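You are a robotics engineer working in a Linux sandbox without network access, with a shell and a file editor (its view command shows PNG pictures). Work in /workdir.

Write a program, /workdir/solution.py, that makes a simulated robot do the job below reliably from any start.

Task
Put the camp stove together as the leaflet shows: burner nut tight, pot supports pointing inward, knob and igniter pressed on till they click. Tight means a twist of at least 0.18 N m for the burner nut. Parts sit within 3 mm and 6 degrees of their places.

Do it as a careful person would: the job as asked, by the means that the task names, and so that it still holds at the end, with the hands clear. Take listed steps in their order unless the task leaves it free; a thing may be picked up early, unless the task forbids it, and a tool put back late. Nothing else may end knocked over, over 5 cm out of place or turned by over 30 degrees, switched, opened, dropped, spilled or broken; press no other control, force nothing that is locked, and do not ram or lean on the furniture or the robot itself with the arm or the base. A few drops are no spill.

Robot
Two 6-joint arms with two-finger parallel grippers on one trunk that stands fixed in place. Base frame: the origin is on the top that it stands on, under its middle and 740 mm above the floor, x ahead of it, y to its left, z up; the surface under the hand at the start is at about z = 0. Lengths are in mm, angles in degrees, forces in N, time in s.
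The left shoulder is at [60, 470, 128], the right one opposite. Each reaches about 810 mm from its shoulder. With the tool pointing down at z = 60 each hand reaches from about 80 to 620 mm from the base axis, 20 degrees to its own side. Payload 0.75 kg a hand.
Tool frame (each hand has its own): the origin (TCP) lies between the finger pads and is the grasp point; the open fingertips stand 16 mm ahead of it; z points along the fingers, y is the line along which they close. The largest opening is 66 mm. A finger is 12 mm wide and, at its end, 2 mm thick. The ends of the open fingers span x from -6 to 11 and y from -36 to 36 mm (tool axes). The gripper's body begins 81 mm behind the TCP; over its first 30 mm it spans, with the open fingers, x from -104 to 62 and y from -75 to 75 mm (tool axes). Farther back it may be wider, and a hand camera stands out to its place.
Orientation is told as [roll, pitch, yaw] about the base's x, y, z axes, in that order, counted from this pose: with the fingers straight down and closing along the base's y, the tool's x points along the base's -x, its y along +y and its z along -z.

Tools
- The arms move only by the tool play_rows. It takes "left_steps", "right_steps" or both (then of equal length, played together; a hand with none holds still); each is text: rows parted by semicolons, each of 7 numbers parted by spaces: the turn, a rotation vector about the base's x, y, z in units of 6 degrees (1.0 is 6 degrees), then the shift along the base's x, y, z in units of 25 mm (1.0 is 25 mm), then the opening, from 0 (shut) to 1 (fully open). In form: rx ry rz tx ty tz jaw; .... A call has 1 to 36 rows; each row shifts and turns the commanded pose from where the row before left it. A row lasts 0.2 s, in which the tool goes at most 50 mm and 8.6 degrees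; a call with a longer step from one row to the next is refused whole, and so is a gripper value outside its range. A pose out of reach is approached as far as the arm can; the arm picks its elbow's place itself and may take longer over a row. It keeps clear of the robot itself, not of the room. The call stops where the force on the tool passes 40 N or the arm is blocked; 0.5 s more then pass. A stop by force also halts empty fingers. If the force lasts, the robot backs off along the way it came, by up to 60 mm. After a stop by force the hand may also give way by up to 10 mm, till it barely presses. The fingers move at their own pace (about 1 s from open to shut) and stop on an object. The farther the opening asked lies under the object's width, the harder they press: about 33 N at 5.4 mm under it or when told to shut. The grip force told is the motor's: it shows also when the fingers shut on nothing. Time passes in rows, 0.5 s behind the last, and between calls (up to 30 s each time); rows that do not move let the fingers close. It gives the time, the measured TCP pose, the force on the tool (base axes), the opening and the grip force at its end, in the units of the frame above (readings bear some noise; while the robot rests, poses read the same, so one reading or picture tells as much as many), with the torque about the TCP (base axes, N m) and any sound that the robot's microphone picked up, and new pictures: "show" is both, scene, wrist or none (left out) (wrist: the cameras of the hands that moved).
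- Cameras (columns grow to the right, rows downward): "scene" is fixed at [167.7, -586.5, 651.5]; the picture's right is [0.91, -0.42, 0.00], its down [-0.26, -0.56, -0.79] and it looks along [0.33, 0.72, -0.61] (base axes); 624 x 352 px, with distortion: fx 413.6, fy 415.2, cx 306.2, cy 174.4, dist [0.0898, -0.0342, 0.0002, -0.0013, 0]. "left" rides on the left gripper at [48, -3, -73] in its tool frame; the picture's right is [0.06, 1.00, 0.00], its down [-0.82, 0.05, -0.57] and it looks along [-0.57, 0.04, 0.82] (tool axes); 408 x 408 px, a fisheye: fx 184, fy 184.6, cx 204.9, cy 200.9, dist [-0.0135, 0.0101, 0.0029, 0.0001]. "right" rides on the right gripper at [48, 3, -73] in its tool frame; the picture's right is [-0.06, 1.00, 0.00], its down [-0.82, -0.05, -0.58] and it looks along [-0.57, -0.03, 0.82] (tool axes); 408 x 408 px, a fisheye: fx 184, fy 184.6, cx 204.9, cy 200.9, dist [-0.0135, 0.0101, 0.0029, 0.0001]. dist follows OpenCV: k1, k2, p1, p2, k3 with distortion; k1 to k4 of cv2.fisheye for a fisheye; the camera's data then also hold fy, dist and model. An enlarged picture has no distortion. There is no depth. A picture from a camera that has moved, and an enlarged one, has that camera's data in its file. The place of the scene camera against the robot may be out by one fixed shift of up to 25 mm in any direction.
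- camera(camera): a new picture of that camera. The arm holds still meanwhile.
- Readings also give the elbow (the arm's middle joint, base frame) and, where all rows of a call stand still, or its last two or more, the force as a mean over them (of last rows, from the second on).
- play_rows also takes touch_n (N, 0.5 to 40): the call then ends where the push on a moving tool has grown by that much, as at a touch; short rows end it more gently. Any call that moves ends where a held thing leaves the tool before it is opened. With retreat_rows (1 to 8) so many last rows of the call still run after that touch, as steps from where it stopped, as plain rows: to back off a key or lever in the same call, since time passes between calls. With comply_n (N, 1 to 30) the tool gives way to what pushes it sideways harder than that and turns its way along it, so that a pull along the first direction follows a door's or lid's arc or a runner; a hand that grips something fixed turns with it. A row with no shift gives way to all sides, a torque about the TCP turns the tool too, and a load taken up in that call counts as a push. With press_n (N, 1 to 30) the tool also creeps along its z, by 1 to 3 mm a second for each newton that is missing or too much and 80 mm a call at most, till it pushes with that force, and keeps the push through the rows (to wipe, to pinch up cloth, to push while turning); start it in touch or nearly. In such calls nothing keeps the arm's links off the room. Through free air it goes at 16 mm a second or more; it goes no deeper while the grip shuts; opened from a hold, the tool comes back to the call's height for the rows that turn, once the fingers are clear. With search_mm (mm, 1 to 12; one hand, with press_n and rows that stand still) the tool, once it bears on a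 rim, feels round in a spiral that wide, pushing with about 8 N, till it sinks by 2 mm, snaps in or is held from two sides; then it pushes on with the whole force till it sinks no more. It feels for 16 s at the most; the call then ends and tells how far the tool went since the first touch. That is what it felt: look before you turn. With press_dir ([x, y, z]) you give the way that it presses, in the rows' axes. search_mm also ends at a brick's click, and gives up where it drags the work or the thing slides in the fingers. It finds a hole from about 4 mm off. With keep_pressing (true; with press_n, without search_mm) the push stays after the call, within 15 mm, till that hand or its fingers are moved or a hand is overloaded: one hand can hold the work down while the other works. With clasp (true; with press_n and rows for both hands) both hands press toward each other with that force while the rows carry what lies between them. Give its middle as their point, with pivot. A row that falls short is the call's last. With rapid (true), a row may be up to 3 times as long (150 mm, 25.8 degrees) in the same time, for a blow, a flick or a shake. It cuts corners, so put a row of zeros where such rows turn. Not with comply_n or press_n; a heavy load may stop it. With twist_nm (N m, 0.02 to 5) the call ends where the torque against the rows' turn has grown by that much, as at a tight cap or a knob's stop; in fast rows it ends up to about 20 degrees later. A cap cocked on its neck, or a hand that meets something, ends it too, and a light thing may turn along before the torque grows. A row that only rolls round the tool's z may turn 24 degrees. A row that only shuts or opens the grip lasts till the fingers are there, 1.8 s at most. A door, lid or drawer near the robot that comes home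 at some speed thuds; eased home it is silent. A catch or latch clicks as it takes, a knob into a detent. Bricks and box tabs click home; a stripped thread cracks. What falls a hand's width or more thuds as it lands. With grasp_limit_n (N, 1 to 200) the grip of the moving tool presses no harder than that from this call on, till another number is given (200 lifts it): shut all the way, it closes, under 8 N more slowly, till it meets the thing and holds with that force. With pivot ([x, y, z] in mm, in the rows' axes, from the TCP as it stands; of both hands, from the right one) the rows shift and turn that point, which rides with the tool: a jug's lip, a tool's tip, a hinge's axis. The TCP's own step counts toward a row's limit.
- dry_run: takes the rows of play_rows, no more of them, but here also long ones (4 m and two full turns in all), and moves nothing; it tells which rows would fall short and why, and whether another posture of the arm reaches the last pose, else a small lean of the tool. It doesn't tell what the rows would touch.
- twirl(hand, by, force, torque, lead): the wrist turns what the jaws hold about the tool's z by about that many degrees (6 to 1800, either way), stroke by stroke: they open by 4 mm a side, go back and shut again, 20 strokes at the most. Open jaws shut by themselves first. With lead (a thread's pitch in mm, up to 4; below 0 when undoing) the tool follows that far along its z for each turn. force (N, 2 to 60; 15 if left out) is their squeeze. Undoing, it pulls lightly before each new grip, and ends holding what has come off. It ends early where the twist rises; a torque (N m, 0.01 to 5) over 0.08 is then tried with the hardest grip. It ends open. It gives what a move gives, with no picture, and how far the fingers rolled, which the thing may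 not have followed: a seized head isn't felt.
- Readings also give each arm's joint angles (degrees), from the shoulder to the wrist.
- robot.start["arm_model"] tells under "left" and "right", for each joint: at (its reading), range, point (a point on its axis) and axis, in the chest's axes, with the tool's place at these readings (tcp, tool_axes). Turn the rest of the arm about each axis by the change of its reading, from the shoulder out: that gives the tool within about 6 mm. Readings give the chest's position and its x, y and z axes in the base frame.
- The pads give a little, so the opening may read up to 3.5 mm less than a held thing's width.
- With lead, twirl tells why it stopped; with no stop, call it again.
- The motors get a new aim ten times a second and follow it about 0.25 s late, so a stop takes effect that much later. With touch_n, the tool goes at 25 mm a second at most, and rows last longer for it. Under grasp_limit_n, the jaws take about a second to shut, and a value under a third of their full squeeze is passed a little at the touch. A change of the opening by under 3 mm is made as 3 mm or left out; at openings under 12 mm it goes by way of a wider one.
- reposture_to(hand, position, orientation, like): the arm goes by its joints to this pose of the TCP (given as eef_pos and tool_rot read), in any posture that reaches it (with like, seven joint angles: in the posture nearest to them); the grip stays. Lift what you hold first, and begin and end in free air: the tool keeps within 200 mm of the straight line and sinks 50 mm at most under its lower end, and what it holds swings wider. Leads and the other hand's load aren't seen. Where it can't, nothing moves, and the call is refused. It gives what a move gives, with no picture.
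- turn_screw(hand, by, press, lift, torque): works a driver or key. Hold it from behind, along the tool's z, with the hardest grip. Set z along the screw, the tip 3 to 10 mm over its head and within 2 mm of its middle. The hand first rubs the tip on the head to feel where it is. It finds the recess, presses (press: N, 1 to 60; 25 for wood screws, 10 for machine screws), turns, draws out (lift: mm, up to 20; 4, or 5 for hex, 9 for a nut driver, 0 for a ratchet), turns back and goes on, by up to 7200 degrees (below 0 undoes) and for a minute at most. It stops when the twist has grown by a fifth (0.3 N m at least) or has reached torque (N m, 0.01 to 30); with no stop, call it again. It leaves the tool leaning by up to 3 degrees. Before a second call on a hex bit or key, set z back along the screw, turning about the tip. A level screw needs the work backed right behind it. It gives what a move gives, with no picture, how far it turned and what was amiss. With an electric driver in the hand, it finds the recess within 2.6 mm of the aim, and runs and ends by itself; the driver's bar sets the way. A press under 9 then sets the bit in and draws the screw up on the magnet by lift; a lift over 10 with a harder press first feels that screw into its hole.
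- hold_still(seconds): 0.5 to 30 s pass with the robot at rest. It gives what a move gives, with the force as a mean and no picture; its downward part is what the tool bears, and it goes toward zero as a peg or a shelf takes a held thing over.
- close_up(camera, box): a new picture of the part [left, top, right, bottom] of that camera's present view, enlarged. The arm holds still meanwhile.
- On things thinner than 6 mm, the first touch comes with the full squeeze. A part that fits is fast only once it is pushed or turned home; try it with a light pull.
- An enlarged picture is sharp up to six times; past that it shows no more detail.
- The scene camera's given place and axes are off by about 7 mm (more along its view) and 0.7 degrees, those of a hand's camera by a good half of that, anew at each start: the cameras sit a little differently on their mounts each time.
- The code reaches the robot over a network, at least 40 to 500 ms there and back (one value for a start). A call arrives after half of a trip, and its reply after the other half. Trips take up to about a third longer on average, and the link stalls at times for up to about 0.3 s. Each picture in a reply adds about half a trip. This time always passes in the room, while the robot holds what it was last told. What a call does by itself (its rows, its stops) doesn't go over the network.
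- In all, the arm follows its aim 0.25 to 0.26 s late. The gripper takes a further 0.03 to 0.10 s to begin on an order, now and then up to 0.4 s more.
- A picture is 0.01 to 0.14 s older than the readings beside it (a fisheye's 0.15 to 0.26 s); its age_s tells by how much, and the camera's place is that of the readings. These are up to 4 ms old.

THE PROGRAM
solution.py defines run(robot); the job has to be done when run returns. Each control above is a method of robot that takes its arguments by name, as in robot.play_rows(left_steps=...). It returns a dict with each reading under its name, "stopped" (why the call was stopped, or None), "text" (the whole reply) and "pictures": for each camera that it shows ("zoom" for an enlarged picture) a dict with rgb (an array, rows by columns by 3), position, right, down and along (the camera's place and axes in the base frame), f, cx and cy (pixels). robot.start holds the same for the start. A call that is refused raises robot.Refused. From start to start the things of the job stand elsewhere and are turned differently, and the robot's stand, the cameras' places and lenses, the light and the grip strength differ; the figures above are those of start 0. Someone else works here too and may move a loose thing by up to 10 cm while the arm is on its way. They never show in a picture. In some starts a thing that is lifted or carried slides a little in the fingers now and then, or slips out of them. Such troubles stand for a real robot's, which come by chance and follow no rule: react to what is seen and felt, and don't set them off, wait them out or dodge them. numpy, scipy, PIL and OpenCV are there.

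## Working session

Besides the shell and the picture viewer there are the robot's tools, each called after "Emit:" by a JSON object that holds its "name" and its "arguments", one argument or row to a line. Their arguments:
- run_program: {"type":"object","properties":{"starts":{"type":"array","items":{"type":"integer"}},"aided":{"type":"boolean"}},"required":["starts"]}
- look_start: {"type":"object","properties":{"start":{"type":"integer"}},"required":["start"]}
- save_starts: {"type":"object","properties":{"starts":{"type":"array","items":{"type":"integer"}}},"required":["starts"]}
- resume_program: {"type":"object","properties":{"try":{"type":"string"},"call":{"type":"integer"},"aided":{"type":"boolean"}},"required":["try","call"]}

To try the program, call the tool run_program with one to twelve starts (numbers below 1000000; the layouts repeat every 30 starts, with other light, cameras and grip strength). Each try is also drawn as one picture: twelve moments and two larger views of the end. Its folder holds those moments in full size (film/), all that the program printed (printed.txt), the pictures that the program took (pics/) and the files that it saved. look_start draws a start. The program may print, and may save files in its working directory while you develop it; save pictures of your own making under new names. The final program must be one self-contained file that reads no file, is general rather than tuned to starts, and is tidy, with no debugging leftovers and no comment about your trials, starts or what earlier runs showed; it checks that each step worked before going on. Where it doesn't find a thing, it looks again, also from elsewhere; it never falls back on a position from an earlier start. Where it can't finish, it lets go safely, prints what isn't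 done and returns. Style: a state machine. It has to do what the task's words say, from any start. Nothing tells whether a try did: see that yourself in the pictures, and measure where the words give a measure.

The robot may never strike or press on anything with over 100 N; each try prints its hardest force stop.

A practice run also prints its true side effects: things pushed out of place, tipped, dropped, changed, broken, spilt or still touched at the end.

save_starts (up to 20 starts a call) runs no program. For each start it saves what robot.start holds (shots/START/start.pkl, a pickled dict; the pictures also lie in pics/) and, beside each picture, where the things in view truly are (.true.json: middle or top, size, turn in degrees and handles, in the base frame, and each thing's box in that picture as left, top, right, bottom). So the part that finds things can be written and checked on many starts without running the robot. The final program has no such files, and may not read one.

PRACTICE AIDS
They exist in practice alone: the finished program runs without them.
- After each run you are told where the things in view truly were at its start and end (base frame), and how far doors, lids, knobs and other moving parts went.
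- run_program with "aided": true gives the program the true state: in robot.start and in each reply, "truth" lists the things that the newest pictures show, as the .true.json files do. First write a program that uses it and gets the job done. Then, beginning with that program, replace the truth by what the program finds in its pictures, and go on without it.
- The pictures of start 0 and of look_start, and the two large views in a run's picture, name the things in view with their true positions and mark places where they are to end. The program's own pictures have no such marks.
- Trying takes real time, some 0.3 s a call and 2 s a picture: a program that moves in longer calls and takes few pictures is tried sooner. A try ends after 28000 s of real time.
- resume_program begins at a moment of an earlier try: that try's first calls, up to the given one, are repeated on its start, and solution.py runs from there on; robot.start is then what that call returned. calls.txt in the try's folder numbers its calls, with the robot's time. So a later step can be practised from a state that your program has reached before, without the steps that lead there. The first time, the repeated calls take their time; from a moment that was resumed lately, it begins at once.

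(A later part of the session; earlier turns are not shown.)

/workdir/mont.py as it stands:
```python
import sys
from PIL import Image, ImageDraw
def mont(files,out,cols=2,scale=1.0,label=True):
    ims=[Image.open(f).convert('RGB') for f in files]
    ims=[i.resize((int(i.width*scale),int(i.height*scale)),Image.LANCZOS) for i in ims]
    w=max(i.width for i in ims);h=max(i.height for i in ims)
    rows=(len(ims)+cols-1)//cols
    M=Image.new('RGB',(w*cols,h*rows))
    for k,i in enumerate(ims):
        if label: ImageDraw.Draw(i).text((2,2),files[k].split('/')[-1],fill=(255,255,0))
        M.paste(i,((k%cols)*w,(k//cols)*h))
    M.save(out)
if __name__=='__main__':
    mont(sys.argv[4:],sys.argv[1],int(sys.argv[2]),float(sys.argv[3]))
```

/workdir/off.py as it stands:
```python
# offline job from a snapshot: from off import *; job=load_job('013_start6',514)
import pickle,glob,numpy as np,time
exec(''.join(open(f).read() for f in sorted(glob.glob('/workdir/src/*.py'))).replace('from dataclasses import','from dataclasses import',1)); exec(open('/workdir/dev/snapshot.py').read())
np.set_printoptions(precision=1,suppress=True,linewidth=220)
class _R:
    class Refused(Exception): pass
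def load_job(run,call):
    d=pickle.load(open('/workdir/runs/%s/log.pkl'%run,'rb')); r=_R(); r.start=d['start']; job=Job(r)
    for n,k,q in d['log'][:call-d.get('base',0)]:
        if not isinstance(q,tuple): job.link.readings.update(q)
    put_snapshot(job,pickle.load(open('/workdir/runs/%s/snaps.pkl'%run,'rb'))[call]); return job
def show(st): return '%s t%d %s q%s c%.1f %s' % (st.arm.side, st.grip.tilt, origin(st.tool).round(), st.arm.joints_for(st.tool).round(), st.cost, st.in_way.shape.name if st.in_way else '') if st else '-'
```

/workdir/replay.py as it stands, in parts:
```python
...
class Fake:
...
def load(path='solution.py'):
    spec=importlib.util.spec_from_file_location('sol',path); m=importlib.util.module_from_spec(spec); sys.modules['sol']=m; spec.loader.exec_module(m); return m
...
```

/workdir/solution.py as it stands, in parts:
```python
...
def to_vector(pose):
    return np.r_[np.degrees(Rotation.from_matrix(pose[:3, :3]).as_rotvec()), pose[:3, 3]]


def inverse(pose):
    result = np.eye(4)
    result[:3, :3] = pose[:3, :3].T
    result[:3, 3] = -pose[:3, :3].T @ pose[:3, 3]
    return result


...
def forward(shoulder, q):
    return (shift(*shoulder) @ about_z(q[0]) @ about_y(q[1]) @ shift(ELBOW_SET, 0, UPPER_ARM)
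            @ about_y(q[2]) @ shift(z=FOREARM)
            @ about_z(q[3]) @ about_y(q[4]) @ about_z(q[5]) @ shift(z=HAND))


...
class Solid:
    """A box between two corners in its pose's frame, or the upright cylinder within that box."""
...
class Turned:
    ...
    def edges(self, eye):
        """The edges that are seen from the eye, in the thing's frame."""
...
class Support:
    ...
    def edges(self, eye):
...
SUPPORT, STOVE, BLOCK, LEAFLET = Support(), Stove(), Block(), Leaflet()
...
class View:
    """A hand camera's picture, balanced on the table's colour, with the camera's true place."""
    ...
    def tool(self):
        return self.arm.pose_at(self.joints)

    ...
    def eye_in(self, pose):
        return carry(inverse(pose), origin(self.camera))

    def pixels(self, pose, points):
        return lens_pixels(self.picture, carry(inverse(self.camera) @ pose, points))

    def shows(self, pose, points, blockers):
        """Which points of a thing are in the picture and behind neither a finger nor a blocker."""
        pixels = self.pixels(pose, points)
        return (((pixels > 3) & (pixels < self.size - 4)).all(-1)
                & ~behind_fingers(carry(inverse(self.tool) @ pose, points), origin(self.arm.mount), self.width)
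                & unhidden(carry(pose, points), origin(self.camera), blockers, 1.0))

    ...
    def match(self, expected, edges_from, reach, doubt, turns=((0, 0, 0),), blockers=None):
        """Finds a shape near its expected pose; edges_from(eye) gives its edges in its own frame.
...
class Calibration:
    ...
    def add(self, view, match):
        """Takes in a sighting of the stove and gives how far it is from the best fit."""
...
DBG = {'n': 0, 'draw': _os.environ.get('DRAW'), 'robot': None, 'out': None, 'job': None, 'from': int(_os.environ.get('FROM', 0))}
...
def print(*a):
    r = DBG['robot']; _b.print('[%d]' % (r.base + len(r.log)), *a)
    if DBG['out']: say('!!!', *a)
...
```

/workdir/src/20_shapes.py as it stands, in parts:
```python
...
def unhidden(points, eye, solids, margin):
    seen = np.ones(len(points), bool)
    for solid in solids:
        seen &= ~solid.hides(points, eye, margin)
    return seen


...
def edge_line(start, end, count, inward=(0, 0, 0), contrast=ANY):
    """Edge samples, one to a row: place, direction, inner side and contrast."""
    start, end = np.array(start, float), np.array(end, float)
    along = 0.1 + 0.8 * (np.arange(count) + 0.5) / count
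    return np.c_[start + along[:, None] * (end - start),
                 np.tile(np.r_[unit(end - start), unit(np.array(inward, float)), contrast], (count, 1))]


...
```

```bash
cd /workdir; tail -32 /tmp/bash_jobs.1000/bb9d88233b75/stdout | cut -c1-130; grep -v truth runs/015_start2/say.txt | cut -c1-150 | sed -n 1,175p
```

```text
layout 10 [301.  -56.2]
   pot support                              r t-15 q4 -12 q6 -42 c0.6 -> r t-15 q4 -5 q6 -159 c0.7 = 3.3
   RELAY igniter to [ 144.3 -168.2]         r t90 q4 0 q6 -102 c0.1 -> r t90 q4 0 q6 -71 c0.1 = 0.2
   igniter                                  r t-45 q4 -33 q6 146 c0.7 -> r t-45 q4 -33 q6 -47 c0.6 = 1.2
   finish igniter l t0 q4 0 q6 -60 c0.1
   (1, np.float64(3.3), 44)
layout 11 [330.   0.]
   pot support                              r t-15 q4 10 q6 148 c0.3 -> r t-15 q4 -4 q6 -163 c1.0 = 3.3
   RELAY igniter to [115.7  71.8]           r t90 q4 0 q6 7 c0.4 -> r t90 q4 0 q6 52 c0.0 = 0.4
   igniter                                  l t-45 q4 -54 q6 128 c0.8 -> l t-45 q4 39 q6 53 c0.6 = 1.5
   finish igniter l t0 q4 0 q6 -58 c0.1
   (1, np.float64(3.3), 62)
layout 12 [431.6 -77. ]
   RELAY gas knob to [130.  60.]            r t0 q4 0 q6 48 c0.0 -> r t0 q4 0 q6 2 c0.0 = 0.0
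   DRAG [-166.6   52. ] to [265. -25.] by stove base r t0 q4 0 q6 -2 c0.0 -> r t0 q4 0 q6 16 c0.0 = 0.0
   RELAY igniter to [421.8 -14.3]           r t110 q4 -18 q6 64 c0.1 -> r t110 q4 3 q6 -11 c0.0 = 0.5
   igniter                                  l t-45 q4 -47 q6 99 c0.7 -> l t-45 q4 -34 q6 -47 c0.6 = 1.2
   finish igniter l t0 q4 0 q6 22 c0.0
   (3, np.float64(1.4), 38)
layout 13 [458.1 -14.9]
   DRAG [-58.1 -40.1] to [400. -55.] by stove base r t20 q4 0 q6 1 c0.0 -> r t20 q4 -1 q6 3 c0.0 = 0.4
   pot support                              r t-15 q4 18 q6 107 c0.2 -> r t-15 q4 3 q6 166 c1.3 = 3.5
   RELAY igniter to [244.3 -11.8]           r t-90 q4 0 q6 5 c0.0 -> r t-90 q4 0 q6 39 c0.0 = 0.0
   igniter                                  l t-45 q4 39 q6 -120 c0.6 -> l t-45 q4 -42 q6 -66 c0.7 = 1.3
   finish igniter l t0 q4 0 q6 10 c0.0
   (2, np.float64(3.5), 32)
layout 14 [232.  101.7]
   DRAG [ -42.  -186.7] to [190. -85.] by stove base l t10 q4 0 q6 -2 c0.0 -> l t10 q4 2 q6 -15 c0.0 = 0.2
   RELAY igniter to [315.7   8.3]           r t90 q4 0 q6 32 c0.0 -> r t90 q4 0 q6 89 c0.1 = 0.1
   igniter                                  r t-45 q4 42 q6 -113 c0.7 -> r t-45 q4 -67 q6 -55 c1.0 = 1.7
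   finish igniter r t0 q4 0 q6 79 c0.1
   (2, np.float64(2.7), 34)
[347 695s] PLAN LIFT pot support seat right t0 [ 232. -285.   48.] q[136.   1.  54. -48.] c0.0 -> right t0 [144. -32.  66.] q[90.  1. 70. 10.] c0.0
[347 695s] GRIP
[349 700s]     see pot support 0.85 108 at [ 233.  -280.6    5.3] off [-0.1 -0.2 -0.1 -7.7  1.3 -0.7]
[351 703s]     see pot support 0.80 102 at [ 232.9 -280.8    5.3] off [-0.1 -0.4  0.   0.2 -0.1 -0.7]
[353 710s]    settle [ 0.2 -0.6 -0.7]
[354 712s]    jaw 0 F [-2.9 -3.8  0.3] tw -0.010 w 4.0
[354 712s] LIFT
[357 717s]     see pot support 0.57 63 at [ 233.5 -279.4  120.7] off [-0.2 -0.4  0.1  0.1 -0.3 -0.2]
[357 717s]     see pot support 0.31 33 at [ 233.2 -273.1  123.3] off [-0.1 -5.4 -0.1 -6.1 -0.3  2.4]
[357 717s] APPROACH
[359 722s]     see stove base 0.85 123 at [165.5  19.9   0.1] off [ 0.1 -0.   0.   0.   0.4  0.1]
[360 722s]     see pot support 0.59 66 at [139.1 -38.5 115.4] off [ 0.1 -2.6 -0.2  1.8 -0.1  0.8]
[360 722s]     see pot support 0.55 66 at [139.1 -38.7 115.2] off [ 0.2 -8.6 -0.3  2.  -0.   0.6]
[361 727s] ALIGN
[362 727s]     see stove base 0.84 83 at [165.7  20.4  -0.3] off [-0.1  0.1  0.1  0.3  0.4 -0.3]
[363 727s]     see pot support 0.78 87 at [144.  -33.3  47.7] off [ 0.1  0.4 -0.4 -1.9  0.1 -1.3]
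[363 727s] TAP
[366 733s]    settle [ 0.1 -1.1 -1.3]
[367 735s]    touch [-0.1  0.1 -0.1 -0.7 -0.2 13.5] F [ 0.2 -1.6  4.7] tw -0.009 w 4.0
[368 737s]    touch [-0.1  0.1 -0.2 -0.1  0.   8.8] F [0.3 0.9 2.2] tw -0.011 w 4.0
[368 737s] LOWER
[369 739s]    touch [-0.  -0.1 -0.2 -0.5 -0.1  0.6] F [ 0.4 -0.2  6.6] tw 0.021 w 4.0
[370 741s]    press 3 [-0.1  0.2 -0.2 -0.9 -0.4 -0.8] F [1.  4.1 8.6] tw 0.019 w 4.0
[371 741s]     see pot support 0.71 64 at [142.8 -32.4  23. ] off [-0.2  2.3  0.3 -1.4 -0.3 -0.1]
[371 741s]     see pot support 0.51 60 at [138.7 -44.3  33.7] off [  0.8 -23.3  -1.   11.1   0.6  10.7]
[374 748s] CHECK
[376 750s]     see stove base 0.87 157 at [165.7  19.9   0.1] off [-0.   0.  -0.1 -0.1 -0.5  0.1]
[377 750s]     see pot support 0.77 98 at [142.8 -34.8  24.2] off [ 0.5 -2.2  0.  -0.6  0.2  0. ]
[377 750s] PLAN LIFT pot support seat right t0 [ 298. -274.   48.] q[125.   1.  56. -55.] c0.0 -> right t0 [218.  -2.  66.] q[ 75.   1.  76. -88.] c0.
[377 750s] GRIP
[379 756s]     see pot support 0.85 107 at [ 297.7 -277.4    4.8] off [-0.1 -0.1 -0.  -0.1 -0.1 -1.2]
[381 759s]     see pot support 0.83 105 at [ 298.2 -277.6    5.2] off [-0.  -0.4  0.   0.2  0.4 -0.8]
[383 766s]    settle [-0.1 -0.3 -1. ]
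[384 768s]    jaw 0 F [ 0.7 -0.3  3.8] tw -0.040 w 4.0
[384 768s] LIFT
[387 773s]     see pot support 0.56 54 at [ 297.3 -268.3  117.1] off [-0.4  3.7  0.5 -8.3 -0.9 -3.2]
[387 773s]     see pot support 0.67 73 at [ 298.3 -276.5  120.5] off [-0.   0.1  0.8  0.1 -0.2  0. ]
[387 773s] APPROACH
[389 778s]     see stove base 0.86 130 at [165.9  19.6  -0.1] off [ 0.   0.  -0.1  0.  -0.4 -0.1]
[390 778s]     see pot support 0.70 73 at [218.1  -2.1 110.5] off [ 0.2  4.  -0.3 -1.5  0.1 -4.3]
[390 778s]     see pot support 0.69 82 at [219.5  -2.8 113.8] off [-0.  -6.6 -0.  -0.  -0.1 -1. ]
[391 784s] ALIGN
[392 784s]     see stove base 0.87 89 at [165.9  20.1  -0.7] off [-0.1  0.1  0.   0.2  0.5 -0.7]
[393 784s]     see pot support 0.72 84 at [222.4  -5.7  48.9] off [ 0.2  0.1 -0.4 -0.2  0.1 -0.1]
[393 784s]     see pot support 0.58 62 at [220.3  -4.8  48.8] off [ 0.2  7.  -0.6 -2.4  0.1 -0.2]
[393 784s] TAP
[396 790s]    settle [ 0.2 -0.5 -1.8]
[397 792s]    touch [-0.1  0.2 -0.1 -1.  -0.7 13.8] F [0.5 0.7 2.7] tw 0.007 w 4.0
[398 794s] TAP
[399 796s]    settle [ 0.4  0.4 -0.8]
[400 798s]    touch [ 0.1  0.3 -0.  -0.3 -0.5 11.7] F [2.5 4.4 1.6] tw 0.025 w 4.0
[401 799s]    touch [ 0.3  0.3 -0.  -0.4 -0.5  9.2] F [1.4 4.4 5.6] tw 0.023 w 4.0
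[401 799s] LOWER
[402 801s]    touch [ 0.9  0.3  0.1 -0.5  0.5  8.7] F [ 0.4  0.6 14.3] tw 0.072 w 4.0
[403 804s]    press 3 [ 0.6 -0.   0.3 -0.6  0.   8.2] F [-1.2 -0.5  5.5] tw 0.003 w 4.0
[404 806s]    press 8 [ 0.6 -0.4  0.5 -0.4 -0.2  7.8] F [-2.5  1.6 10.4] tw -0.034 w 4.0
[405 806s]     see pot support 0.63 69 at [221.8  -3.9  32.5] off [ 0.2 -0.7 -0.3  1.9  0.1  1. ]
[405 806s]     see pot support 0.72 68 at [218.4  -2.5  31.7] off [ 0.3  6.6 -0.6 -1.8  0.2  0.3]
[408 814s] CHECK
[410 816s]     see stove base 0.88 144 at [166.   19.9  -0.1] off [-0.   0.   0.   0.1 -0.3 -0.1]
[411 816s]     see pot support 0.68 85 at [220.1  -3.3  22.9] off [-2.   0.1  0.2 -1.2 -0.3 -1. ]
[411 816s] PLAN LIFT pot support seat right t0 [ 294. -193.   48.] q[113.   1.  59. 135.] c0.3 -> right t0 [114.  42.  66.] q[ 68.   1.  79. 105.] c0.
[411 816s] GRIP
[413 826s]     see pot support 0.68 85 at [ 293.3 -188.9    4.7] off [ 0.1 -0.2  0.   0.9  0.2 -1.3]
[415 829s]     see pot support 0.80 100 at [ 293.2 -189.2    4.7] off [ 0.2  0.   0.  -0.3  0.1 -1.3]
[416 834s]    settle [0.1 0.6 0.6]
[417 836s]    jaw 0 F [ 0.9 -0.4  5.4] tw -0.000 w 4.0
[417 836s] LIFT
[420 842s]     see pot support 0.58 57 at [ 293.5 -196.6  117.2] off [-0.   3.4  0.4 -7.4 -0.3 -3.1]
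[420 842s]     see pot support 0.63 69 at [ 292.9 -187.6  120.7] off [ 0.2 -0.8  0.1  1.6 -0.2  0.4]
[420 842s] APPROACH
[422 847s]     see stove base 0.78 86 at [165.5  19.8   0.4] off [ 0.1  0.1 -0.1 -0.5  0.1  0.4]
[423 847s]     see pot support 0.70 77 at [109.2  43.4 116. ] off [ 0.1  0.4 -0.3  0.2  0.1  0.4]
[423 847s]     see pot support 0.68 81 at [106.2  44.7 117. ] off [ 0.1 -7.1 -0.2  3.4  0.1  1.4]
[424 853s] ALIGN
[425 853s]     see stove base 0.67 38 at [165.9  20.1   0.4] off [-0.1 -0.1  0.1  0.4  0.1  0.4]
[426 853s]     see pot support 0.66 74 at [113.1  40.9  48. ] off [-0.3  5.4  0.6 -2.4 -0.2 -1.7]
[426 853s]     see pot support 0.73 81 at [114.   40.5  49. ] off [-0.3  7.4  0.4 -3.4 -0.2 -0.6]
[426 853s] TAP
[429 860s]    settle [-0.6 -0.2 -0.7]
[430 862s]    touch [-0.5 -0.1 -0.   0.3 -1.9 16. ] F [0.4 3.  1.4] tw -0.009 w 4.0
[431 863s] TAP
[432 865s]    settle [ 0.1 -0.1  0.3]
[433 867s]    touch [-0.1 -0.2 -0.   0.4 -0.2 14.2] F [-0.1  1.6  0.9] tw -0.009 w 4.0
[434 869s] TAP
[434 869s]    settle [-0.4 -0.6 -1.3]
[435 871s]    touch [-0.3  0.   0.3 -0.9 -0.6 15.2] F [0.5 2.5 1.4] tw 0.061 w 4.0
[436 872s] ALIGN
[437 872s]     see stove base 0.73 38 at [165.4  20.    0.6] off [-0.  -0.1 -0.  -0.5  0.1  0.6]
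[438 872s]     see pot support 0.76 86 at [111.   43.1  43.2] off [-0.2 -0.1  0.2  0.1 -0.1  0. ]
[438 872s] TAP
[440 877s]    settle [ 0.2  0.7 -0.2]
[441 879s]    touch [-0.3 -0.   0.  -0.5 -0.2 12.5] F [-0.8 -5.   0. ] tw -0.013 w 4.0
[442 881s]    touch [-0.5 -0.2  0.   0.2 -0.8 10.5] F [0.1 0.9 2.3] tw 0.012 w 4.0
[443 883s] TAP
[444 885s]    settle [ 0.1  0.8 -0. ]
[445 887s]    touch [-0.5 -0.   0.2  0.6 -1.6 14.8] F [1.1 1.7 7.2] tw -0.008 w 4.0
[446 888s] TAP
[446 888s]    settle [-0.2  0.6 -0.2]
[447 890s]    touch [-0.3 -0.2  0.1  1.4 -0.7 15.4] F [0.1 3.2 8.1] tw -0.019 w 4.0
[448 892s] ALIGN
[449 892s]     see stove base 0.64 33 at [164.4  20.6  -0.6] off [-0.2 -0.1  0.1 -0.6  0.9 -0.6]
[450 892s]     see pot support 0.78 86 at [109.8  44.1  44.9] off [ 0.1  0.  -0.  -0.1  0.  -0.1]
[450 892s] TAP
[452 897s]    settle [-0.1  0.8  0.6]
[453 899s]    touch [-0.2  0.  -0.1  0.5 -1.3 16.6] F [ 0.   1.4 10.5] tw -0.017 w 4.0
[454 901s] TAP
[455 902s]    settle [-0.3  0.1 -0.5]
[456 904s]    touch [-0.3 -0.3  0.1  0.5 -0.1 16.6] F [ 0.8  4.3 11.4] tw 0.032 w 4.0
[457 906s] TAP
[458 907s]    settle [-0.2 -0.5  0.2]
[459 910s]    touch [-0.5 -0.1 -0.   0.1 -1.2 16.4] F [0.2 0.2 7.5] tw 0.023 w 4.0
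[460 911s] ALIGN
[461 911s]     see stove base 0.62 32 at [164.5  20.5  -0.7] off [-0.2 -0.1  0.1 -0.  -0.2 -0.7]
[462 911s]     see pot support 0.76 83 at [109.2  44.   43.5] off [ 0.1  0.   0.  -0.   0.1  0.1]
[462 911s] TAP
[462 911s]    settle [0.4 0.3 1.8]
[463 915s]    touch [-0.2  0.2 -0.1 -1.2 -1.  13.1] F [-0.3 -0.6  3.4] tw -0.007 w 4.0
[464 917s]    touch [-0.3  0.1 -0.1 -1.1 -0.8  9. ] F [0.7 1.6 1.8] tw 0.022 w 4.0
[464 917s] LOWER
[465 919s]    touch [-0.4  0.1 -0.  -1.2 -0.7  0.9] F [-0.5 -0.2  1.6] tw 0.013 w 4.0
[466 921s]    press 3 [-0.4  0.1 -0.1 -1.3 -0.6  0.5] F [ 1.   4.8 12.3] tw 0.052 w 4.0
[467 921s]     see pot support 0.76 68 at [110.4  43.9  24.3] off [-0.   0.  -0.3  0.  -0.2  0.1]
[470 928s] CHECK
[472 930s]     see stove base 0.86 114 at [165.6  19.9   0.4] off [ 0.1  0.1 -0.2  0.9 -0.9  0.4]
[473 930s]     see pot support 0.89 112 at [111.4  43.4  23.5] off [-0.1 -0.3  0.1 -0.9 -0.4 -1. ]
[473 930s] PLAN LIFT pot support seat right t-15 [ 229. -199.   48.] q[131.  16.  43. 126.] c0.3 -> right t-15 [187.  69.  66.] q[  73.   -2.   61. -1
[473 930s] GRIP
[475 936s]     see pot support 0.77 86 at [ 227.4 -193.2    4.6] off [ 0.3  0.1  0.3 -0.4  0.9 -1.4]
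[477 939s]     see pot support 0.76 83 at [ 227.6 -192.3    5.2] off [ 0.2 -0.3 -0.1  0.9 -0.3 -0.8]
[481 949s]    settle [-0.7 -0.1 -0.2]
[482 951s]    jaw 0 F [0.1 1.8 0.2] tw 0.060 w 4.0
[482 951s] LIFT
[485 956s]     see pot support 0.64 57 at [ 229.8 -189.7  116.3] off [ 0.   0.2  0.2  1.7 -0.2 -4.7]
[485 956s]     see pot support 0.45 36 at [ 229.7 -191.   117.5] off [ 0.2  2.8  0.1  0.4 -0.1 -3.4]
[485 956s] APPROACH
[488 969s]     see stove base 0.97 47 at [165.7  19.8   0.2] off [ 0.1  0.   0.   0.  -0.1  0.2]
[489 969s]     see pot support 0.49 48 at [191.7  79.5 116.4] off [-0.7 -3.9  0.7  6.5 -0.5  4. ]
[489 969s]     see pot support 0.48 23 at [190.6  78.6 116.8] off [-0.1  1.4 -0.   5.2  0.1  4.4]
[489 969s] !!! approach: the pot support is not made out in the fingers
[489 969s] RECOVER
[492 976s] PLAN LIFT pot support seat right t15 [186.  71. 170.] q[  57.   -3.   79. -170.] c0.0 -> right t15 [186.  69.  72.] q[  73.   -3.   61. -16
[492 976s] LIFT
[494 977s]     see pot support 0.38 35 at [190.7  80.4 120.5] off [ 0.5  0.2 -1.3  4.8 -0.3 -3.2]
[494 977s]     see pot support 0.56 32 at [183.1  63.7 112.2] off [ -0.1  16.   -0.4 -13.4   0.3 -11.6]
[494 977s] APPROACH
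[496 981s]     see stove base 0.75 15 at [165.3  19.9   0.1] off [-0.  -0.   0.2 -0.3  0.3  0.1]
[497 981s]     see pot support 0.19 11 at [191.2  74.2 116.6] off [-0.  -1.4  0.3  0.   0.   1.1]
[497 981s]     see pot support 0.45 40 at [195.8  84.7 120.6] off [ -0.2 -17.    0.1  11.4  -0.1   5.3]
[497 981s] !!! approach: the pot support is not made out in the fingers
[497 981s] RECOVER
[500 987s] PLAN LIFT pot support seat right t31 [187.  66. 180.] q[  79.   -7.   54. -167.] c0.0 -> right t31 [185.  66.  83.] q[  91.  -10.   37. -16
[500 987s] LIFT
[502 989s]     see pot support 0.27 16 at [187.   66.1 131.1] off [ 0.1  6.6  0.2 -9.8 -0.3  8.3]
[502 989s]     see pot support 0.49 44 at [195.4  84.9 131.8] off [ -0.4 -16.   -0.1  10.7  -0.6   9.1]
[502 989s] !!! lift: the pot support is not made out in the fingers
[502 989s] RECOVER
[505 994s] PLAN LIFT pot support seat right t31 [187.  67. 182.] q[  79.   -7.   54. -167.] c0.0 -> right t31 [185.  66.  83.] q[  91.  -10.   37. -16
[505 994s] LIFT
[507 996s]     see pot support 0.27 16 at [189.1  74.5 130.6] off [ 0.   0.5  0.6 -2.   0.   6.6]
[507 996s]     see pot support 0.50 45 at [194.7  86.  133. ] off [ -0.4 -16.   -0.   10.8  -0.6   9.1]
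[507 996s] !!! lift: the pot support is not made out in the fingers
[507 996s] RECOVER
[510 1001s] PLAN LIFT pot support seat right t31 [187.  67. 183.] q[  79.   -7.   54. -167.] c0.0 -> right t31 [185.  66.  83.] q[  91.  -10.   37. -1
[510 1001s] LIFT
[512 1003s]     see pot support 0.24 14 at [188.2  71.8 131.3] off [ 0.2  5.7  0.3 -4.8 -0.3  6.5]
[512 1003s]     see pot support 0.47 43 at [194.6  86.  133.8] off [ -0.3 -16.1  -0.2  10.8  -0.6   9. ]
[512 1003s] !!! lift: the pot support is not made out in the fingers
[512 1003s] RECOVER
[515 1008s] PLAN LIFT pot support seat right t31 [187.  67. 184.] q[  79.   -7.   54. -167.] c0.0 -> right t31 [185.  66.  83.] q[  91.  -10.   37. -1
[515 1008s] LIFT
[517 1010s]     see pot support 0.23 13 at [189.4  75.4 134.3] off [ 0.2  3.   0.1 -1.  -0.3  8.7]
[517 1010s]     see pot support 0.48 43 at [194.3  86.1 134.7] off [ -0.3 -16.1  -0.1  10.8  -0.5   9.1]
[517 1010s] !!! lift: the pot support is not made out in the fingers
[517 1010s] RECOVER
```

```bash
cd /workdir && time python3 replay.py runs/015_start2 own > t/rep.txt 2>&1; ls t/dbg | tr '\n' ' '; python3 mont.py t/m.png 4 0.55 t/dbg/0357_003* t/dbg/0363* t/dbg/0387*  t/dbg/0485* t/dbg/0489*
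```

```text
0349_001.jpg 0351_002.jpg 0357_003.jpg 0357_004.jpg 0359_005.jpg 0360_006.jpg 0360_007.jpg 0362_008.jpg 0363_009.jpg 0371_010.jpg 0371_011.jpg 0376_012.jpg 0377_013.jpg 0379_014.jpg 0381_015.jpg 0387_016.jpg 0387_017.jpg 0389_018.jpg 0390_019.jpg 0390_020.jpg 0392_021.jpg 0393_022.jpg 0393_023.jpg 0405_024.jpg 0405_025.jpg 0410_026.jpg 0411_027.jpg 0413_028.jpg 0415_029.jpg 0420_030.jpg 0420_031.jpg 0422_032.jpg 0423_033.jpg 0423_034.jpg 0425_035.jpg 0426_036.jpg 0426_037.jpg 0437_038.jpg 0438_039.jpg 0449_040.jpg 0450_041.jpg 0461_042.jpg 0462_043.jpg 0467_044.jpg 0472_045.jpg 0473_046.jpg 0475_047.jpg 0477_048.jpg 0485_049.jpg 0485_050.jpg 0488_051.jpg 0489_052.jpg 0489_053.jpg 0494_054.jpg 0494_055.jpg 0496_056.jpg 0497_057.jpg 0497_058.jpg 0502_059.jpg 0502_060.jpg 0507_061.jpg 0507_062.jpg 0512_063.jpg 0512_064.jpg 0517_065.jpg 0517_066.jpg 0522_067.jpg 0522_068.jpg 0527_069.jpg 0527_070.jpg 0532_071.jpg 0532_072.jpg 0537_073.jpg 0537_074.jpg 0542_075.jpg 0542_076.jpg 
real	0m39.965s
user	0m36.981s
sys	0m2.110s
```

View /workdir/t/m.png

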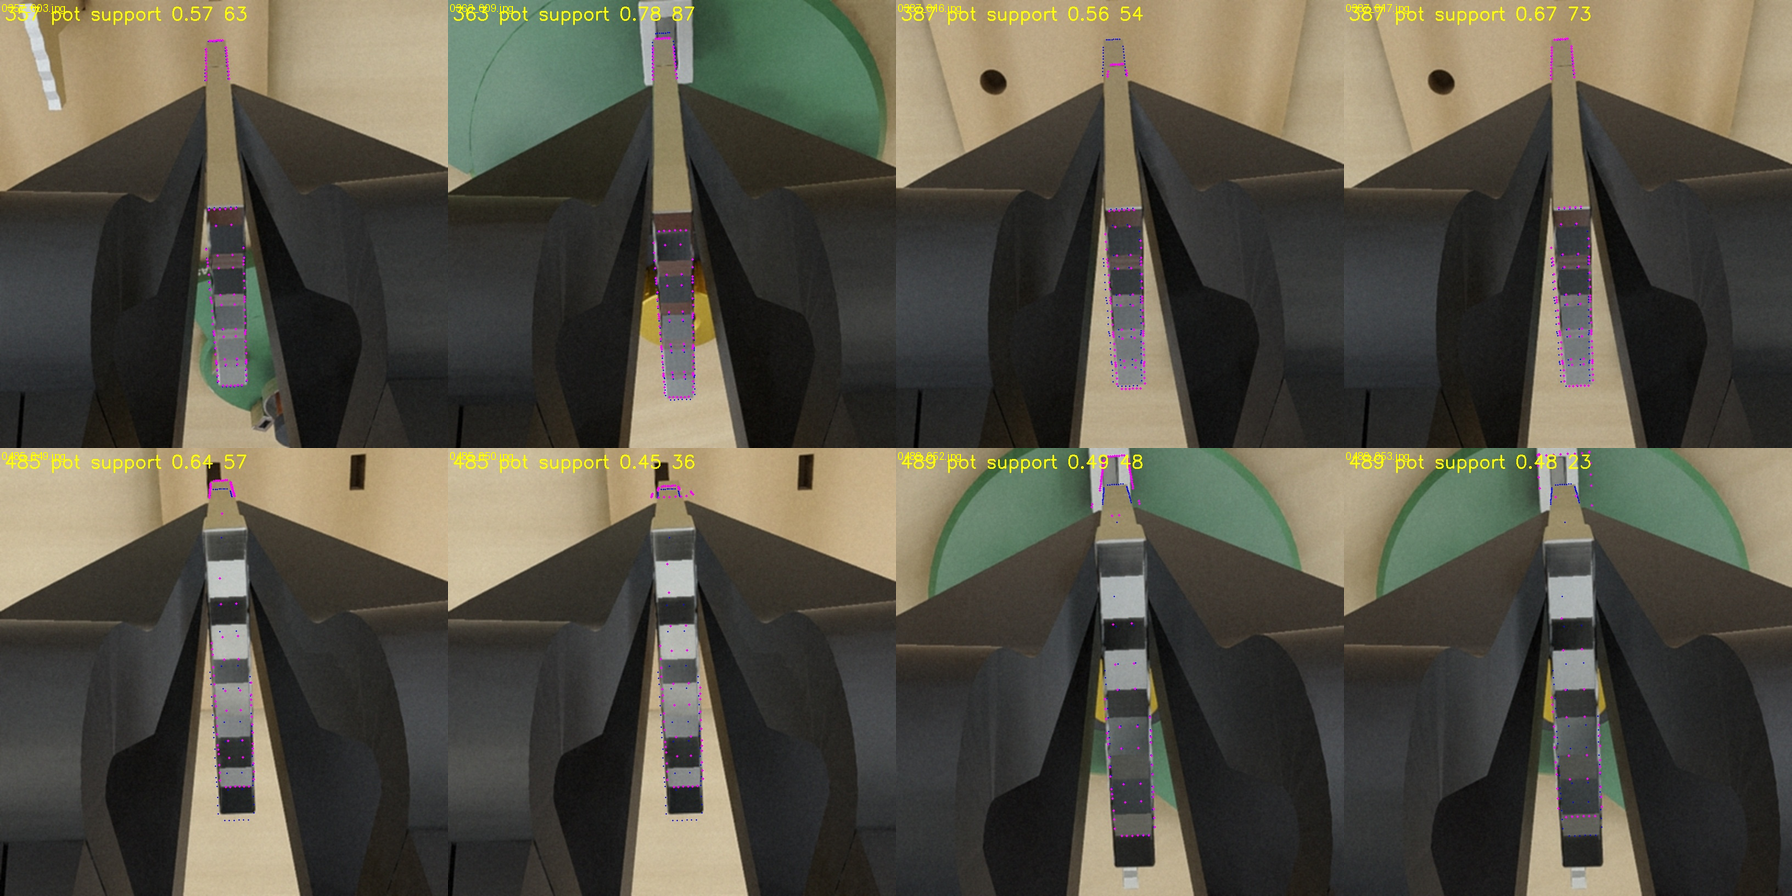

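```bash
cd /workdir && cat > collect.py <<'EOF'
# collect.py RUN : replays a run with its own solution and stores each match call (view + expected) in RUN/views.pkl
import sys,os,pickle,cv2,numpy as np
from replay import *
os.environ['REPLAY']='1'
run=sys.argv[1]; m=load(run+'/solution.py'); m.DBG['out']=open('/dev/null','w'); out=[]
f=m.View.match
def g(self,expected,edges_from,reach,doubt,turns=((0,0,0),),blockers=None):
    r=f(self,expected,edges_from,reach,doubt,turns,blockers); a=self.arm; rec=m.DBG['robot']
    out.append(dict(call=rec.base+len(rec.log),name=getattr(getattr(edges_from,'__self__',None),'name','fingers'),caller=sys._getframe(1).f_code.co_name,
        picture=dict(self.picture,rgb=cv2.imencode('.png',self.picture['rgb'])[1]),arm={k:np.array(getattr(a,k)) for k in ('shoulder','told_mount','mount','offsets','wood','width')},side=a.side,
        expected=expected,reach=reach,doubt=doubt,turns=turns,blockers=None if blockers is None else [(s.low,s.high,s.round,s.pose) for s in blockers],pose=r.pose,share=r.share,found=r.found))
    return r
m.View.match=g
try: m.run(Fake(run))
except End as e: print('END',e)
pickle.dump(out,open(run+'/views.pkl','wb')); print(len(out))
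EOF
cat > vw.py <<'EOF'
# from vw import * : offline views
from off import *
class StubArm:
    def __init__(s,d): s.__dict__.update(d); s.width=float(s.width); s.wood=s.wood.astype(np.float32)
    def pose_at(s,q): return forward(s.shoulder,q+s.offsets)
def views(run): return pickle.load(open('/workdir/runs/%s/views.pkl'%run,'rb'))
def mk(d): return View(dict(d['picture'],rgb=cv2.imdecode(d['picture']['rgb'],1)),StubArm(d['arm']))
def blk(d): return None if d['blockers'] is None else [Solid(*s) for s in d['blockers']]
def draw(v,shape,poses,blockers=None,text='',k=2):
    im=cv2.resize(v.picture['rgb'],None,fx=k,fy=k,interpolation=cv2.INTER_CUBIC)
    for pose,col in zip(poses,((255,0,255),(0,0,255),(0,255,0))):
        e=shape.edges(v.eye_in(pose))
        if blockers is not None: e=e[v.shows(pose,e[:,:3],blockers)]
        for u in v.pixels(pose,e[:,:3]):
            if np.abs(u).max()<3000: cv2.circle(im,tuple(int(round(x)) for x in (u+.5)*k-.5),2 if col[0] else 1,col,-1)
    cv2.putText(im,text,(8,36),0,1.0,(255,255,0),2); return im
def sheet(ims,cols,path='/workdir/t/m.png',scale=1):
    h=max(i.shape[0] for i in ims); w=max(i.shape[1] for i in ims); rows=(len(ims)+cols-1)//cols; S=np.zeros((rows*h,cols*w,3),np.uint8)
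    for n,i in enumerate(ims): S[n//cols*h:n//cols*h+i.shape[0],n%cols*w:n%cols*w+i.shape[1]]=i
    cv2.imwrite(path,cv2.resize(S,None,fx=scale,fy=scale,interpolation=cv2.INTER_AREA)[...,::-1])
EOF
python3 collect.py runs/015_start2 | tail -1
cat > t/v1.py <<'EOF'
from vw import *
D=[d for d in views('015_start2') if d['caller']=='see_in_hand']
seen=set(); ims=[]
for d in D:
    if d['call'] in seen or d['call']>503: continue
    seen.add(d['call']); v=mk(d); g=SUPPORT.grips[0 if d['call']<480 else 2]
    ex=v.tool@g.held
    m=v.match(ex,SUPPORT.edges,(3,1.5,3),(1,3,1,3,1.5,3),[(0,0,0)],None)
    print(d['call'],'%.2f %d'%(m.share,m.found),to_vector(inverse(ex)@m.pose),v.size)
    if d['call'] in (357,363,371,426,485,489): ims.append(draw(v,SUPPORT,[m.pose],None,str(d['call']),3)[:,420:820])
sheet(ims,6,scale=.8)
EOF
python3 - < t/v1.py
```

```text
76
357 0.59 86 [-0.1 -0.1  0.1  0.  -0.3  0.7] [408 408]
360 0.60 86 [-0.2 -0.3  0.3  1.7 -0.4  1.8] [408 408]
363 0.78 113 [-0.1 -0.6 -0.2 -0.  -0.3  0.3] [408 408]
371 0.70 101 [-0.3 -0.2  0.1 -0.9 -0.5  0.2] [408 408]
387 0.64 93 [-0.2  0.3  0.4 -0.3 -0.3  1.1] [408 408]
390 0.70 102 [ 0.2  0.1  0.  -1.9 -0.1 -4. ] [408 408]
393 0.73 107 [ 0.1 -0.7  0.1 -1.3 -0.2 -1.9] [408 408]
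405 0.73 106 [ 0.3  0.4 -0.1 -2.5 -0.1  0. ] [408 408]
420 0.62 91 [ 0.2 -0.9 -0.1  1.4 -0.1  0.2] [408 408]
423 0.68 99 [-0.2 -0.4  0.2  1.6 -0.4  0.7] [408 408]
426 0.73 106 [-0.  -0.5 -0.   1.5 -0.3  0.6] [408 408]
438 0.76 111 [-0.1 -0.6  0.   1.6 -0.3  0.7] [408 408]
450 0.78 113 [-0.  -0.6  0.   1.5 -0.3  0.6] [408 408]
462 0.76 110 [ 0.1 -0.6 -0.   1.5 -0.2  0.7] [408 408]
467 0.71 102 [ 0.  -0.5  0.   0.3 -0.4  0. ] [408 408]
485 0.59 84 [ 0.1 -0.4  0.5  0.7 -0.3 -0.4] [408 408]
489 0.60 85 [ 0.2 -0.3 -0.5  0.6 -0.1  0. ] [408 408]
494 0.62 88 [-0.1 -0.3  0.5  0.6 -0.3  0. ] [408 408]
497 0.56 78 [-0.1 -0.3  0.1  0.6 -0.3 -0.4] [408 408]
502 0.65 91 [-0.1 -0.3  0.1  0.6 -0.3 -0.3] [408 408]
```

View /workdir/t/m.png

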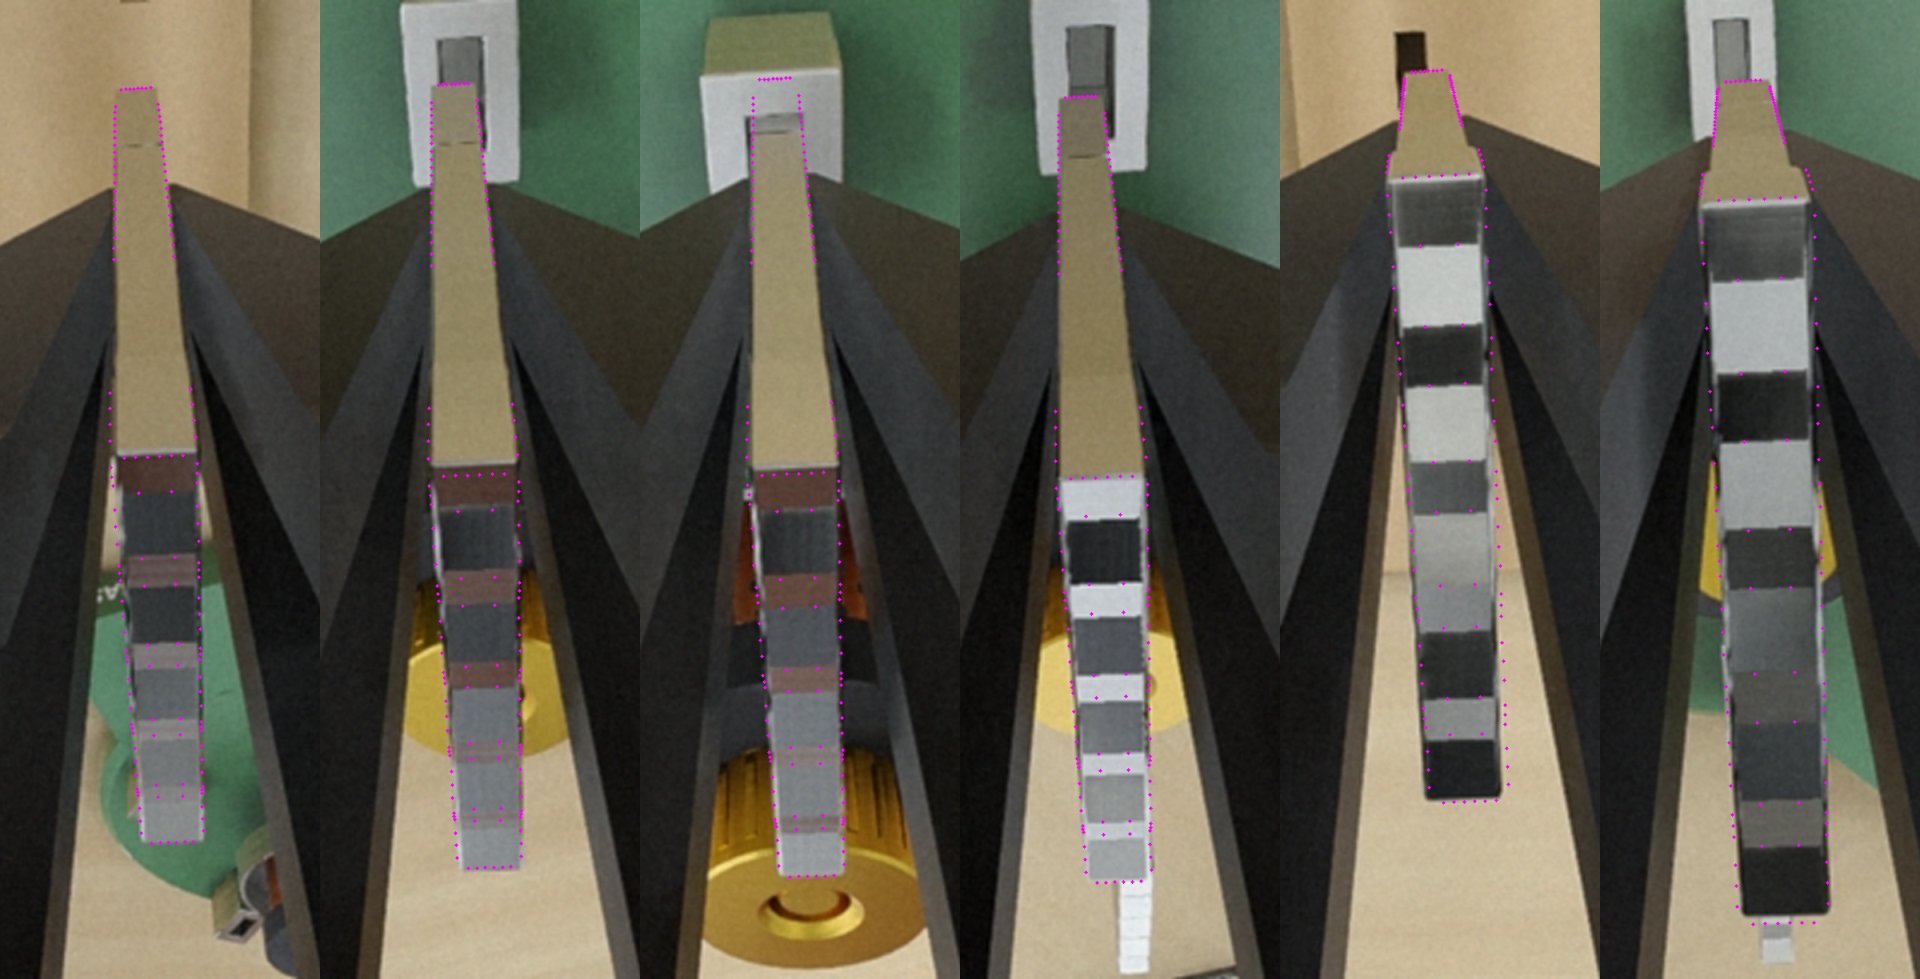

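```bash
cd /workdir && cat > t/v2.py <<'EOF'
from vw import *
D=[d for d in views('015_start2') if d['caller']=='see_in_hand']
U={}
for d in D:
    if d['call']<=512: U.setdefault(d['call'],(mk(d),SUPPORT.grips[0 if d['call']<480 else 2]))
def model(hw=2.5,inset=0,nr=5,ns=1,nf=8,nl=14,depth=1.5):
    def edges(eye):
        ridge = [(10 - 4 * k, 74 - depth * (k % 2)) for k in range(11)]
        ridge[0]=(10-inset,74-inset*.5); ridge[-1]=(-30+inset,74-inset*.5)
        e = [edge_line((x, -2, z), (x, 2, z), nr) for x, z in ridge[1:-1]]
        e += [edge_line((x, -2.2, z), (x, 2.2, z), 8) for x, z in (ridge[0], ridge[-1])]
        e.append(edge_line((7, -2.2, 0), (7, 2.2, 0), nf))
        for y in (1, -1):
            e += [edge_line((a[0], y*hw, a[1]), (b[0], y*hw, b[1]), ns) for a, b in zip(ridge, ridge[1:])]
            e += [edge_line((7, y*2.5, 0), (7, y*2.5, 50), nl), edge_line((10, y*hw, 66), (10, y*hw, 74), 2)]
        e = np.vstack(e)
        return e[unhidden(e[:, :3], eye, SUPPORT.solids, -0.3)]
    return edges
def test(verbose=False,wide=False,**k):
    ed=model(**k); R=[]
    for c,(v,g) in U.items():
        ex=v.tool@g.held
        m=v.match(ex,ed,(12,1.5,12),(1,27,1,12,1.5,12),[(0,t,0) for t in range(-24,25,8)],None) if wide else v.match(ex,ed,(3,1.5,3),(1,3,1,3,1.5,3),[(0,0,0)],None)
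        R.append(np.r_[m.share,to_vector(inverse(ex)@m.pose)])
        if verbose: print(c,'%.2f %d'%(m.share,m.found),R[-1][1:],np.sqrt(np.diag(m.spread)))
    R=np.array(R); print(k,'share %.3f'%R[:,0].mean(),'mean',R[:,1:].mean(0).round(2),'sd',R[:,1:].std(0).round(2))
np.set_printoptions(precision=2)
test(True)
for k in (dict(hw=2.2),dict(inset=.25),dict(hw=2.2,inset=.25),dict(hw=2.2,inset=.25,depth=1.3),dict(hw=2.2,inset=.25,depth=1.7),dict(hw=2.0,inset=.25)): test(**k)
test(True,True,hw=2.2,inset=.25)
EOF
python3 - < t/v2.py
```

```text
357 0.78 94 [ 0.15  0.06 -0.28  0.06 -0.11  0.83] [0.1  0.08 0.19 0.13 0.09 0.1 ]
360 0.78 94 [-0.04 -0.02 -0.18  0.1  -0.29  0.73] [0.09 0.07 0.21 0.12 0.09 0.09]
363 0.72 87 [-0.03  0.03  0.02  0.06 -0.26  0.74] [0.09 0.07 0.22 0.12 0.09 0.1 ]
371 0.73 88 [-0.25  0.11  0.13 -0.82 -0.49  0.38] [0.11 0.07 0.19 0.12 0.11 0.09]
387 0.77 92 [ 0.1  -0.13 -0.04 -0.33 -0.18  0.99] [0.09 0.08 0.21 0.13 0.09 0.1 ]
390 0.74 89 [ 0.08 -0.16 -0.13 -0.36 -0.17  0.87] [0.09 0.07 0.2  0.12 0.09 0.09]
393 0.70 85 [-0.02  0.04 -0.12 -0.44 -0.23  1.01] [0.1  0.08 0.21 0.13 0.1  0.09]
405 0.69 83 [ 0.25  0.5  -0.17 -2.42 -0.09  0.11] [0.1  0.09 0.18 0.16 0.09 0.11]
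420 0.75 90 [-0.17 -0.52  0.09  1.48 -0.35  0.62] [0.1  0.08 0.2  0.12 0.09 0.1 ]
423 0.71 86 [-0.1  -0.65  0.19  1.53 -0.3   0.59] [0.09 0.08 0.2  0.12 0.09 0.1 ]
426 0.75 90 [-0.05 -0.57 -0.04  1.49 -0.29  0.63] [0.09 0.08 0.2  0.12 0.09 0.1 ]
438 0.73 88 [-0.13 -0.77  0.15  1.58 -0.37  0.64] [0.1  0.07 0.2  0.12 0.1  0.09]
450 0.72 87 [-0.   -0.7  -0.04  1.53 -0.28  0.62] [0.1  0.08 0.21 0.12 0.09 0.09]
462 0.71 86 [ 0.1  -0.75  0.09  1.47 -0.22  0.62] [0.1  0.08 0.19 0.12 0.09 0.09]
467 0.68 82 [-0.08 -0.89  0.11  1.56 -0.45  0.58] [0.11 0.08 0.19 0.12 0.11 0.1 ]
485 0.75 89 [ 0.01 -0.45 -0.05  0.68 -0.21 -0.41] [0.09 0.07 0.16 0.1  0.09 0.11]
489 0.77 91 [ 0.1  -0.29 -0.09  0.61 -0.16  0.1 ] [0.08 0.06 0.15 0.09 0.08 0.09]
494 0.81 96 [ 0.08 -0.29 -0.15  0.6  -0.19  0.03] [0.08 0.07 0.15 0.09 0.08 0.09]
497 0.66 78 [ 0.11 -0.33 -0.28  0.56 -0.14 -0.28] [0.08 0.07 0.14 0.08 0.08 0.13]
502 0.75 88 [ 0.01 -0.35 -0.03  0.58 -0.25 -0.34] [0.08 0.07 0.16 0.09 0.08 0.11]
507 0.75 89 [ 0.01 -0.37  0.02  0.61 -0.24 -0.33] [0.08 0.07 0.16 0.09 0.08 0.1 ]
512 0.74 88 [-0.   -0.39 -0.05  0.63 -0.25 -0.33] [0.08 0.07 0.16 0.09 0.08 0.11]
{} share 0.736 mean [ 0.01 -0.31 -0.04  0.49 -0.25  0.38] sd [0.11 0.34 0.13 0.97 0.1  0.46]
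{'hw': 2.2} share 0.722 mean [ 0.05 -0.3  -0.14  0.52 -0.22  0.44] sd [0.12 0.34 0.3  0.95 0.09 0.5 ]
{'inset': 0.25} share 0.745 mean [-0.   -0.18 -0.04  0.53 -0.26  0.51] sd [0.14 0.35 0.15 0.89 0.12 0.7 ]
{'hw': 2.2, 'inset': 0.25} share 0.734 mean [ 0.02 -0.2  -0.03  0.6  -0.25  0.57] sd [0.11 0.36 0.31 0.9  0.1  0.7 ]
{'hw': 2.2, 'inset': 0.25, 'depth': 1.3} share 0.808 mean [ 0.02 -0.22 -0.07  0.64 -0.24  0.57] sd [0.11 0.31 0.3  0.77 0.1  0.66]
{'hw': 2.2, 'inset': 0.25, 'depth': 1.7} share 0.690 mean [ 0.03 -0.17 -0.09  0.54 -0.24  0.51] sd [0.13 0.37 0.29 0.88 0.1  0.74]
{'hw': 2.0, 'inset': 0.25} share 0.692 mean [-0.04 -0.2  -0.06  0.6  -0.27  0.57] sd [0.22 0.36 0.24 0.91 0.14 0.69]
357 0.77 92 [ 0.02  0.28 -0.28  0.15 -0.17  1.13] [0.1  0.08 0.23 0.13 0.09 0.1 ]
360 0.76 92 [ 0.09 -0.46  0.05  1.73 -0.23  1.78] [0.08 0.07 0.17 0.12 0.08 0.09]
363 0.74 89 [ 0.07  0.36  0.04  0.27 -0.21  1.43] [0.08 0.08 0.18 0.12 0.08 0.1 ]
371 0.63 75 [-0.2  -8.74 -0.12  3.04 -0.43  8.34] [0.1  0.09 0.24 0.12 0.09 0.07]
387 0.75 90 [ 0.15  0.1   0.15 -0.24 -0.18  1.3 ] [0.1  0.08 0.2  0.13 0.09 0.09]
390 0.72 87 [-0.    0.1  -0.6  -0.22 -0.15  1.29] [0.09 0.07 0.2  0.12 0.09 0.09]
393 0.49 59 [  0.8  -18.16   0.55   4.27  -0.08  -9.28] [0.16 0.12 0.39 0.16 0.15 0.09]
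405 0.61 73 [ 0.11 -0.81  0.2   2.11 -0.26  2.6 ] [0.1  0.08 0.18 0.12 0.11 0.09]
420 0.74 90 [-0.14 -0.33 -0.62  1.56 -0.25  0.88] [0.09 0.08 0.19 0.12 0.09 0.09]
423 0.73 88 [ 0.01 -0.46 -0.07  1.62 -0.22  0.82] [0.09 0.08 0.19 0.12 0.09 0.09]
426 0.54 65 [ -0.04 -16.67  -0.56   9.69  -0.29  -1.1 ] [0.12 0.13 0.32 0.14 0.11 0.1 ]
438 0.72 87 [-0.18 -0.52 -0.1   1.68 -0.36  1.  ] [0.1  0.07 0.2  0.12 0.09 0.09]
450 0.75 90 [-0.   -0.47 -0.29  1.64 -0.24  0.97] [0.09 0.07 0.19 0.12 0.09 0.09]
462 0.74 89 [ 0.12 -0.48 -0.04  1.59 -0.2   1.  ] [0.09 0.08 0.19 0.12 0.09 0.09]
467 0.67 80 [-0.06 -0.65  0.45  1.64 -0.49  0.89] [0.11 0.07 0.21 0.12 0.12 0.09]
485 0.76 90 [ 0.17 -0.47  0.03  0.68 -0.16 -0.29] [0.1  0.07 0.22 0.1  0.09 0.09]
489 0.76 90 [ 0.13 -0.39 -0.41  0.58 -0.11 -0.28] [0.08 0.06 0.2  0.09 0.08 0.08]
494 0.81 96 [ 0.16 -0.4  -0.67  0.59 -0.11 -0.34] [0.08 0.07 0.17 0.09 0.08 0.09]
497 0.64 76 [ 0.14 -0.41 -0.31  0.54 -0.12 -0.52] [0.08 0.07 0.18 0.08 0.08 0.13]
502 0.72 86 [-0.03 -0.42 -0.22  0.56 -0.25 -0.49] [0.08 0.07 0.17 0.09 0.08 0.1 ]
507 0.74 87 [-0.01 -0.44 -0.19  0.6  -0.23 -0.47] [0.08 0.07 0.17 0.09 0.08 0.1 ]
512 0.73 87 [-0.03 -0.45 -0.2   0.62 -0.24 -0.47] [0.08 0.07 0.16 0.09 0.08 0.1 ]
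{'hw': 2.2, 'inset': 0.25} share 0.706 mean [ 0.06 -2.27 -0.15  1.58 -0.23  0.46] sd [0.19 5.11 0.32 2.05 0.1  2.82]
```

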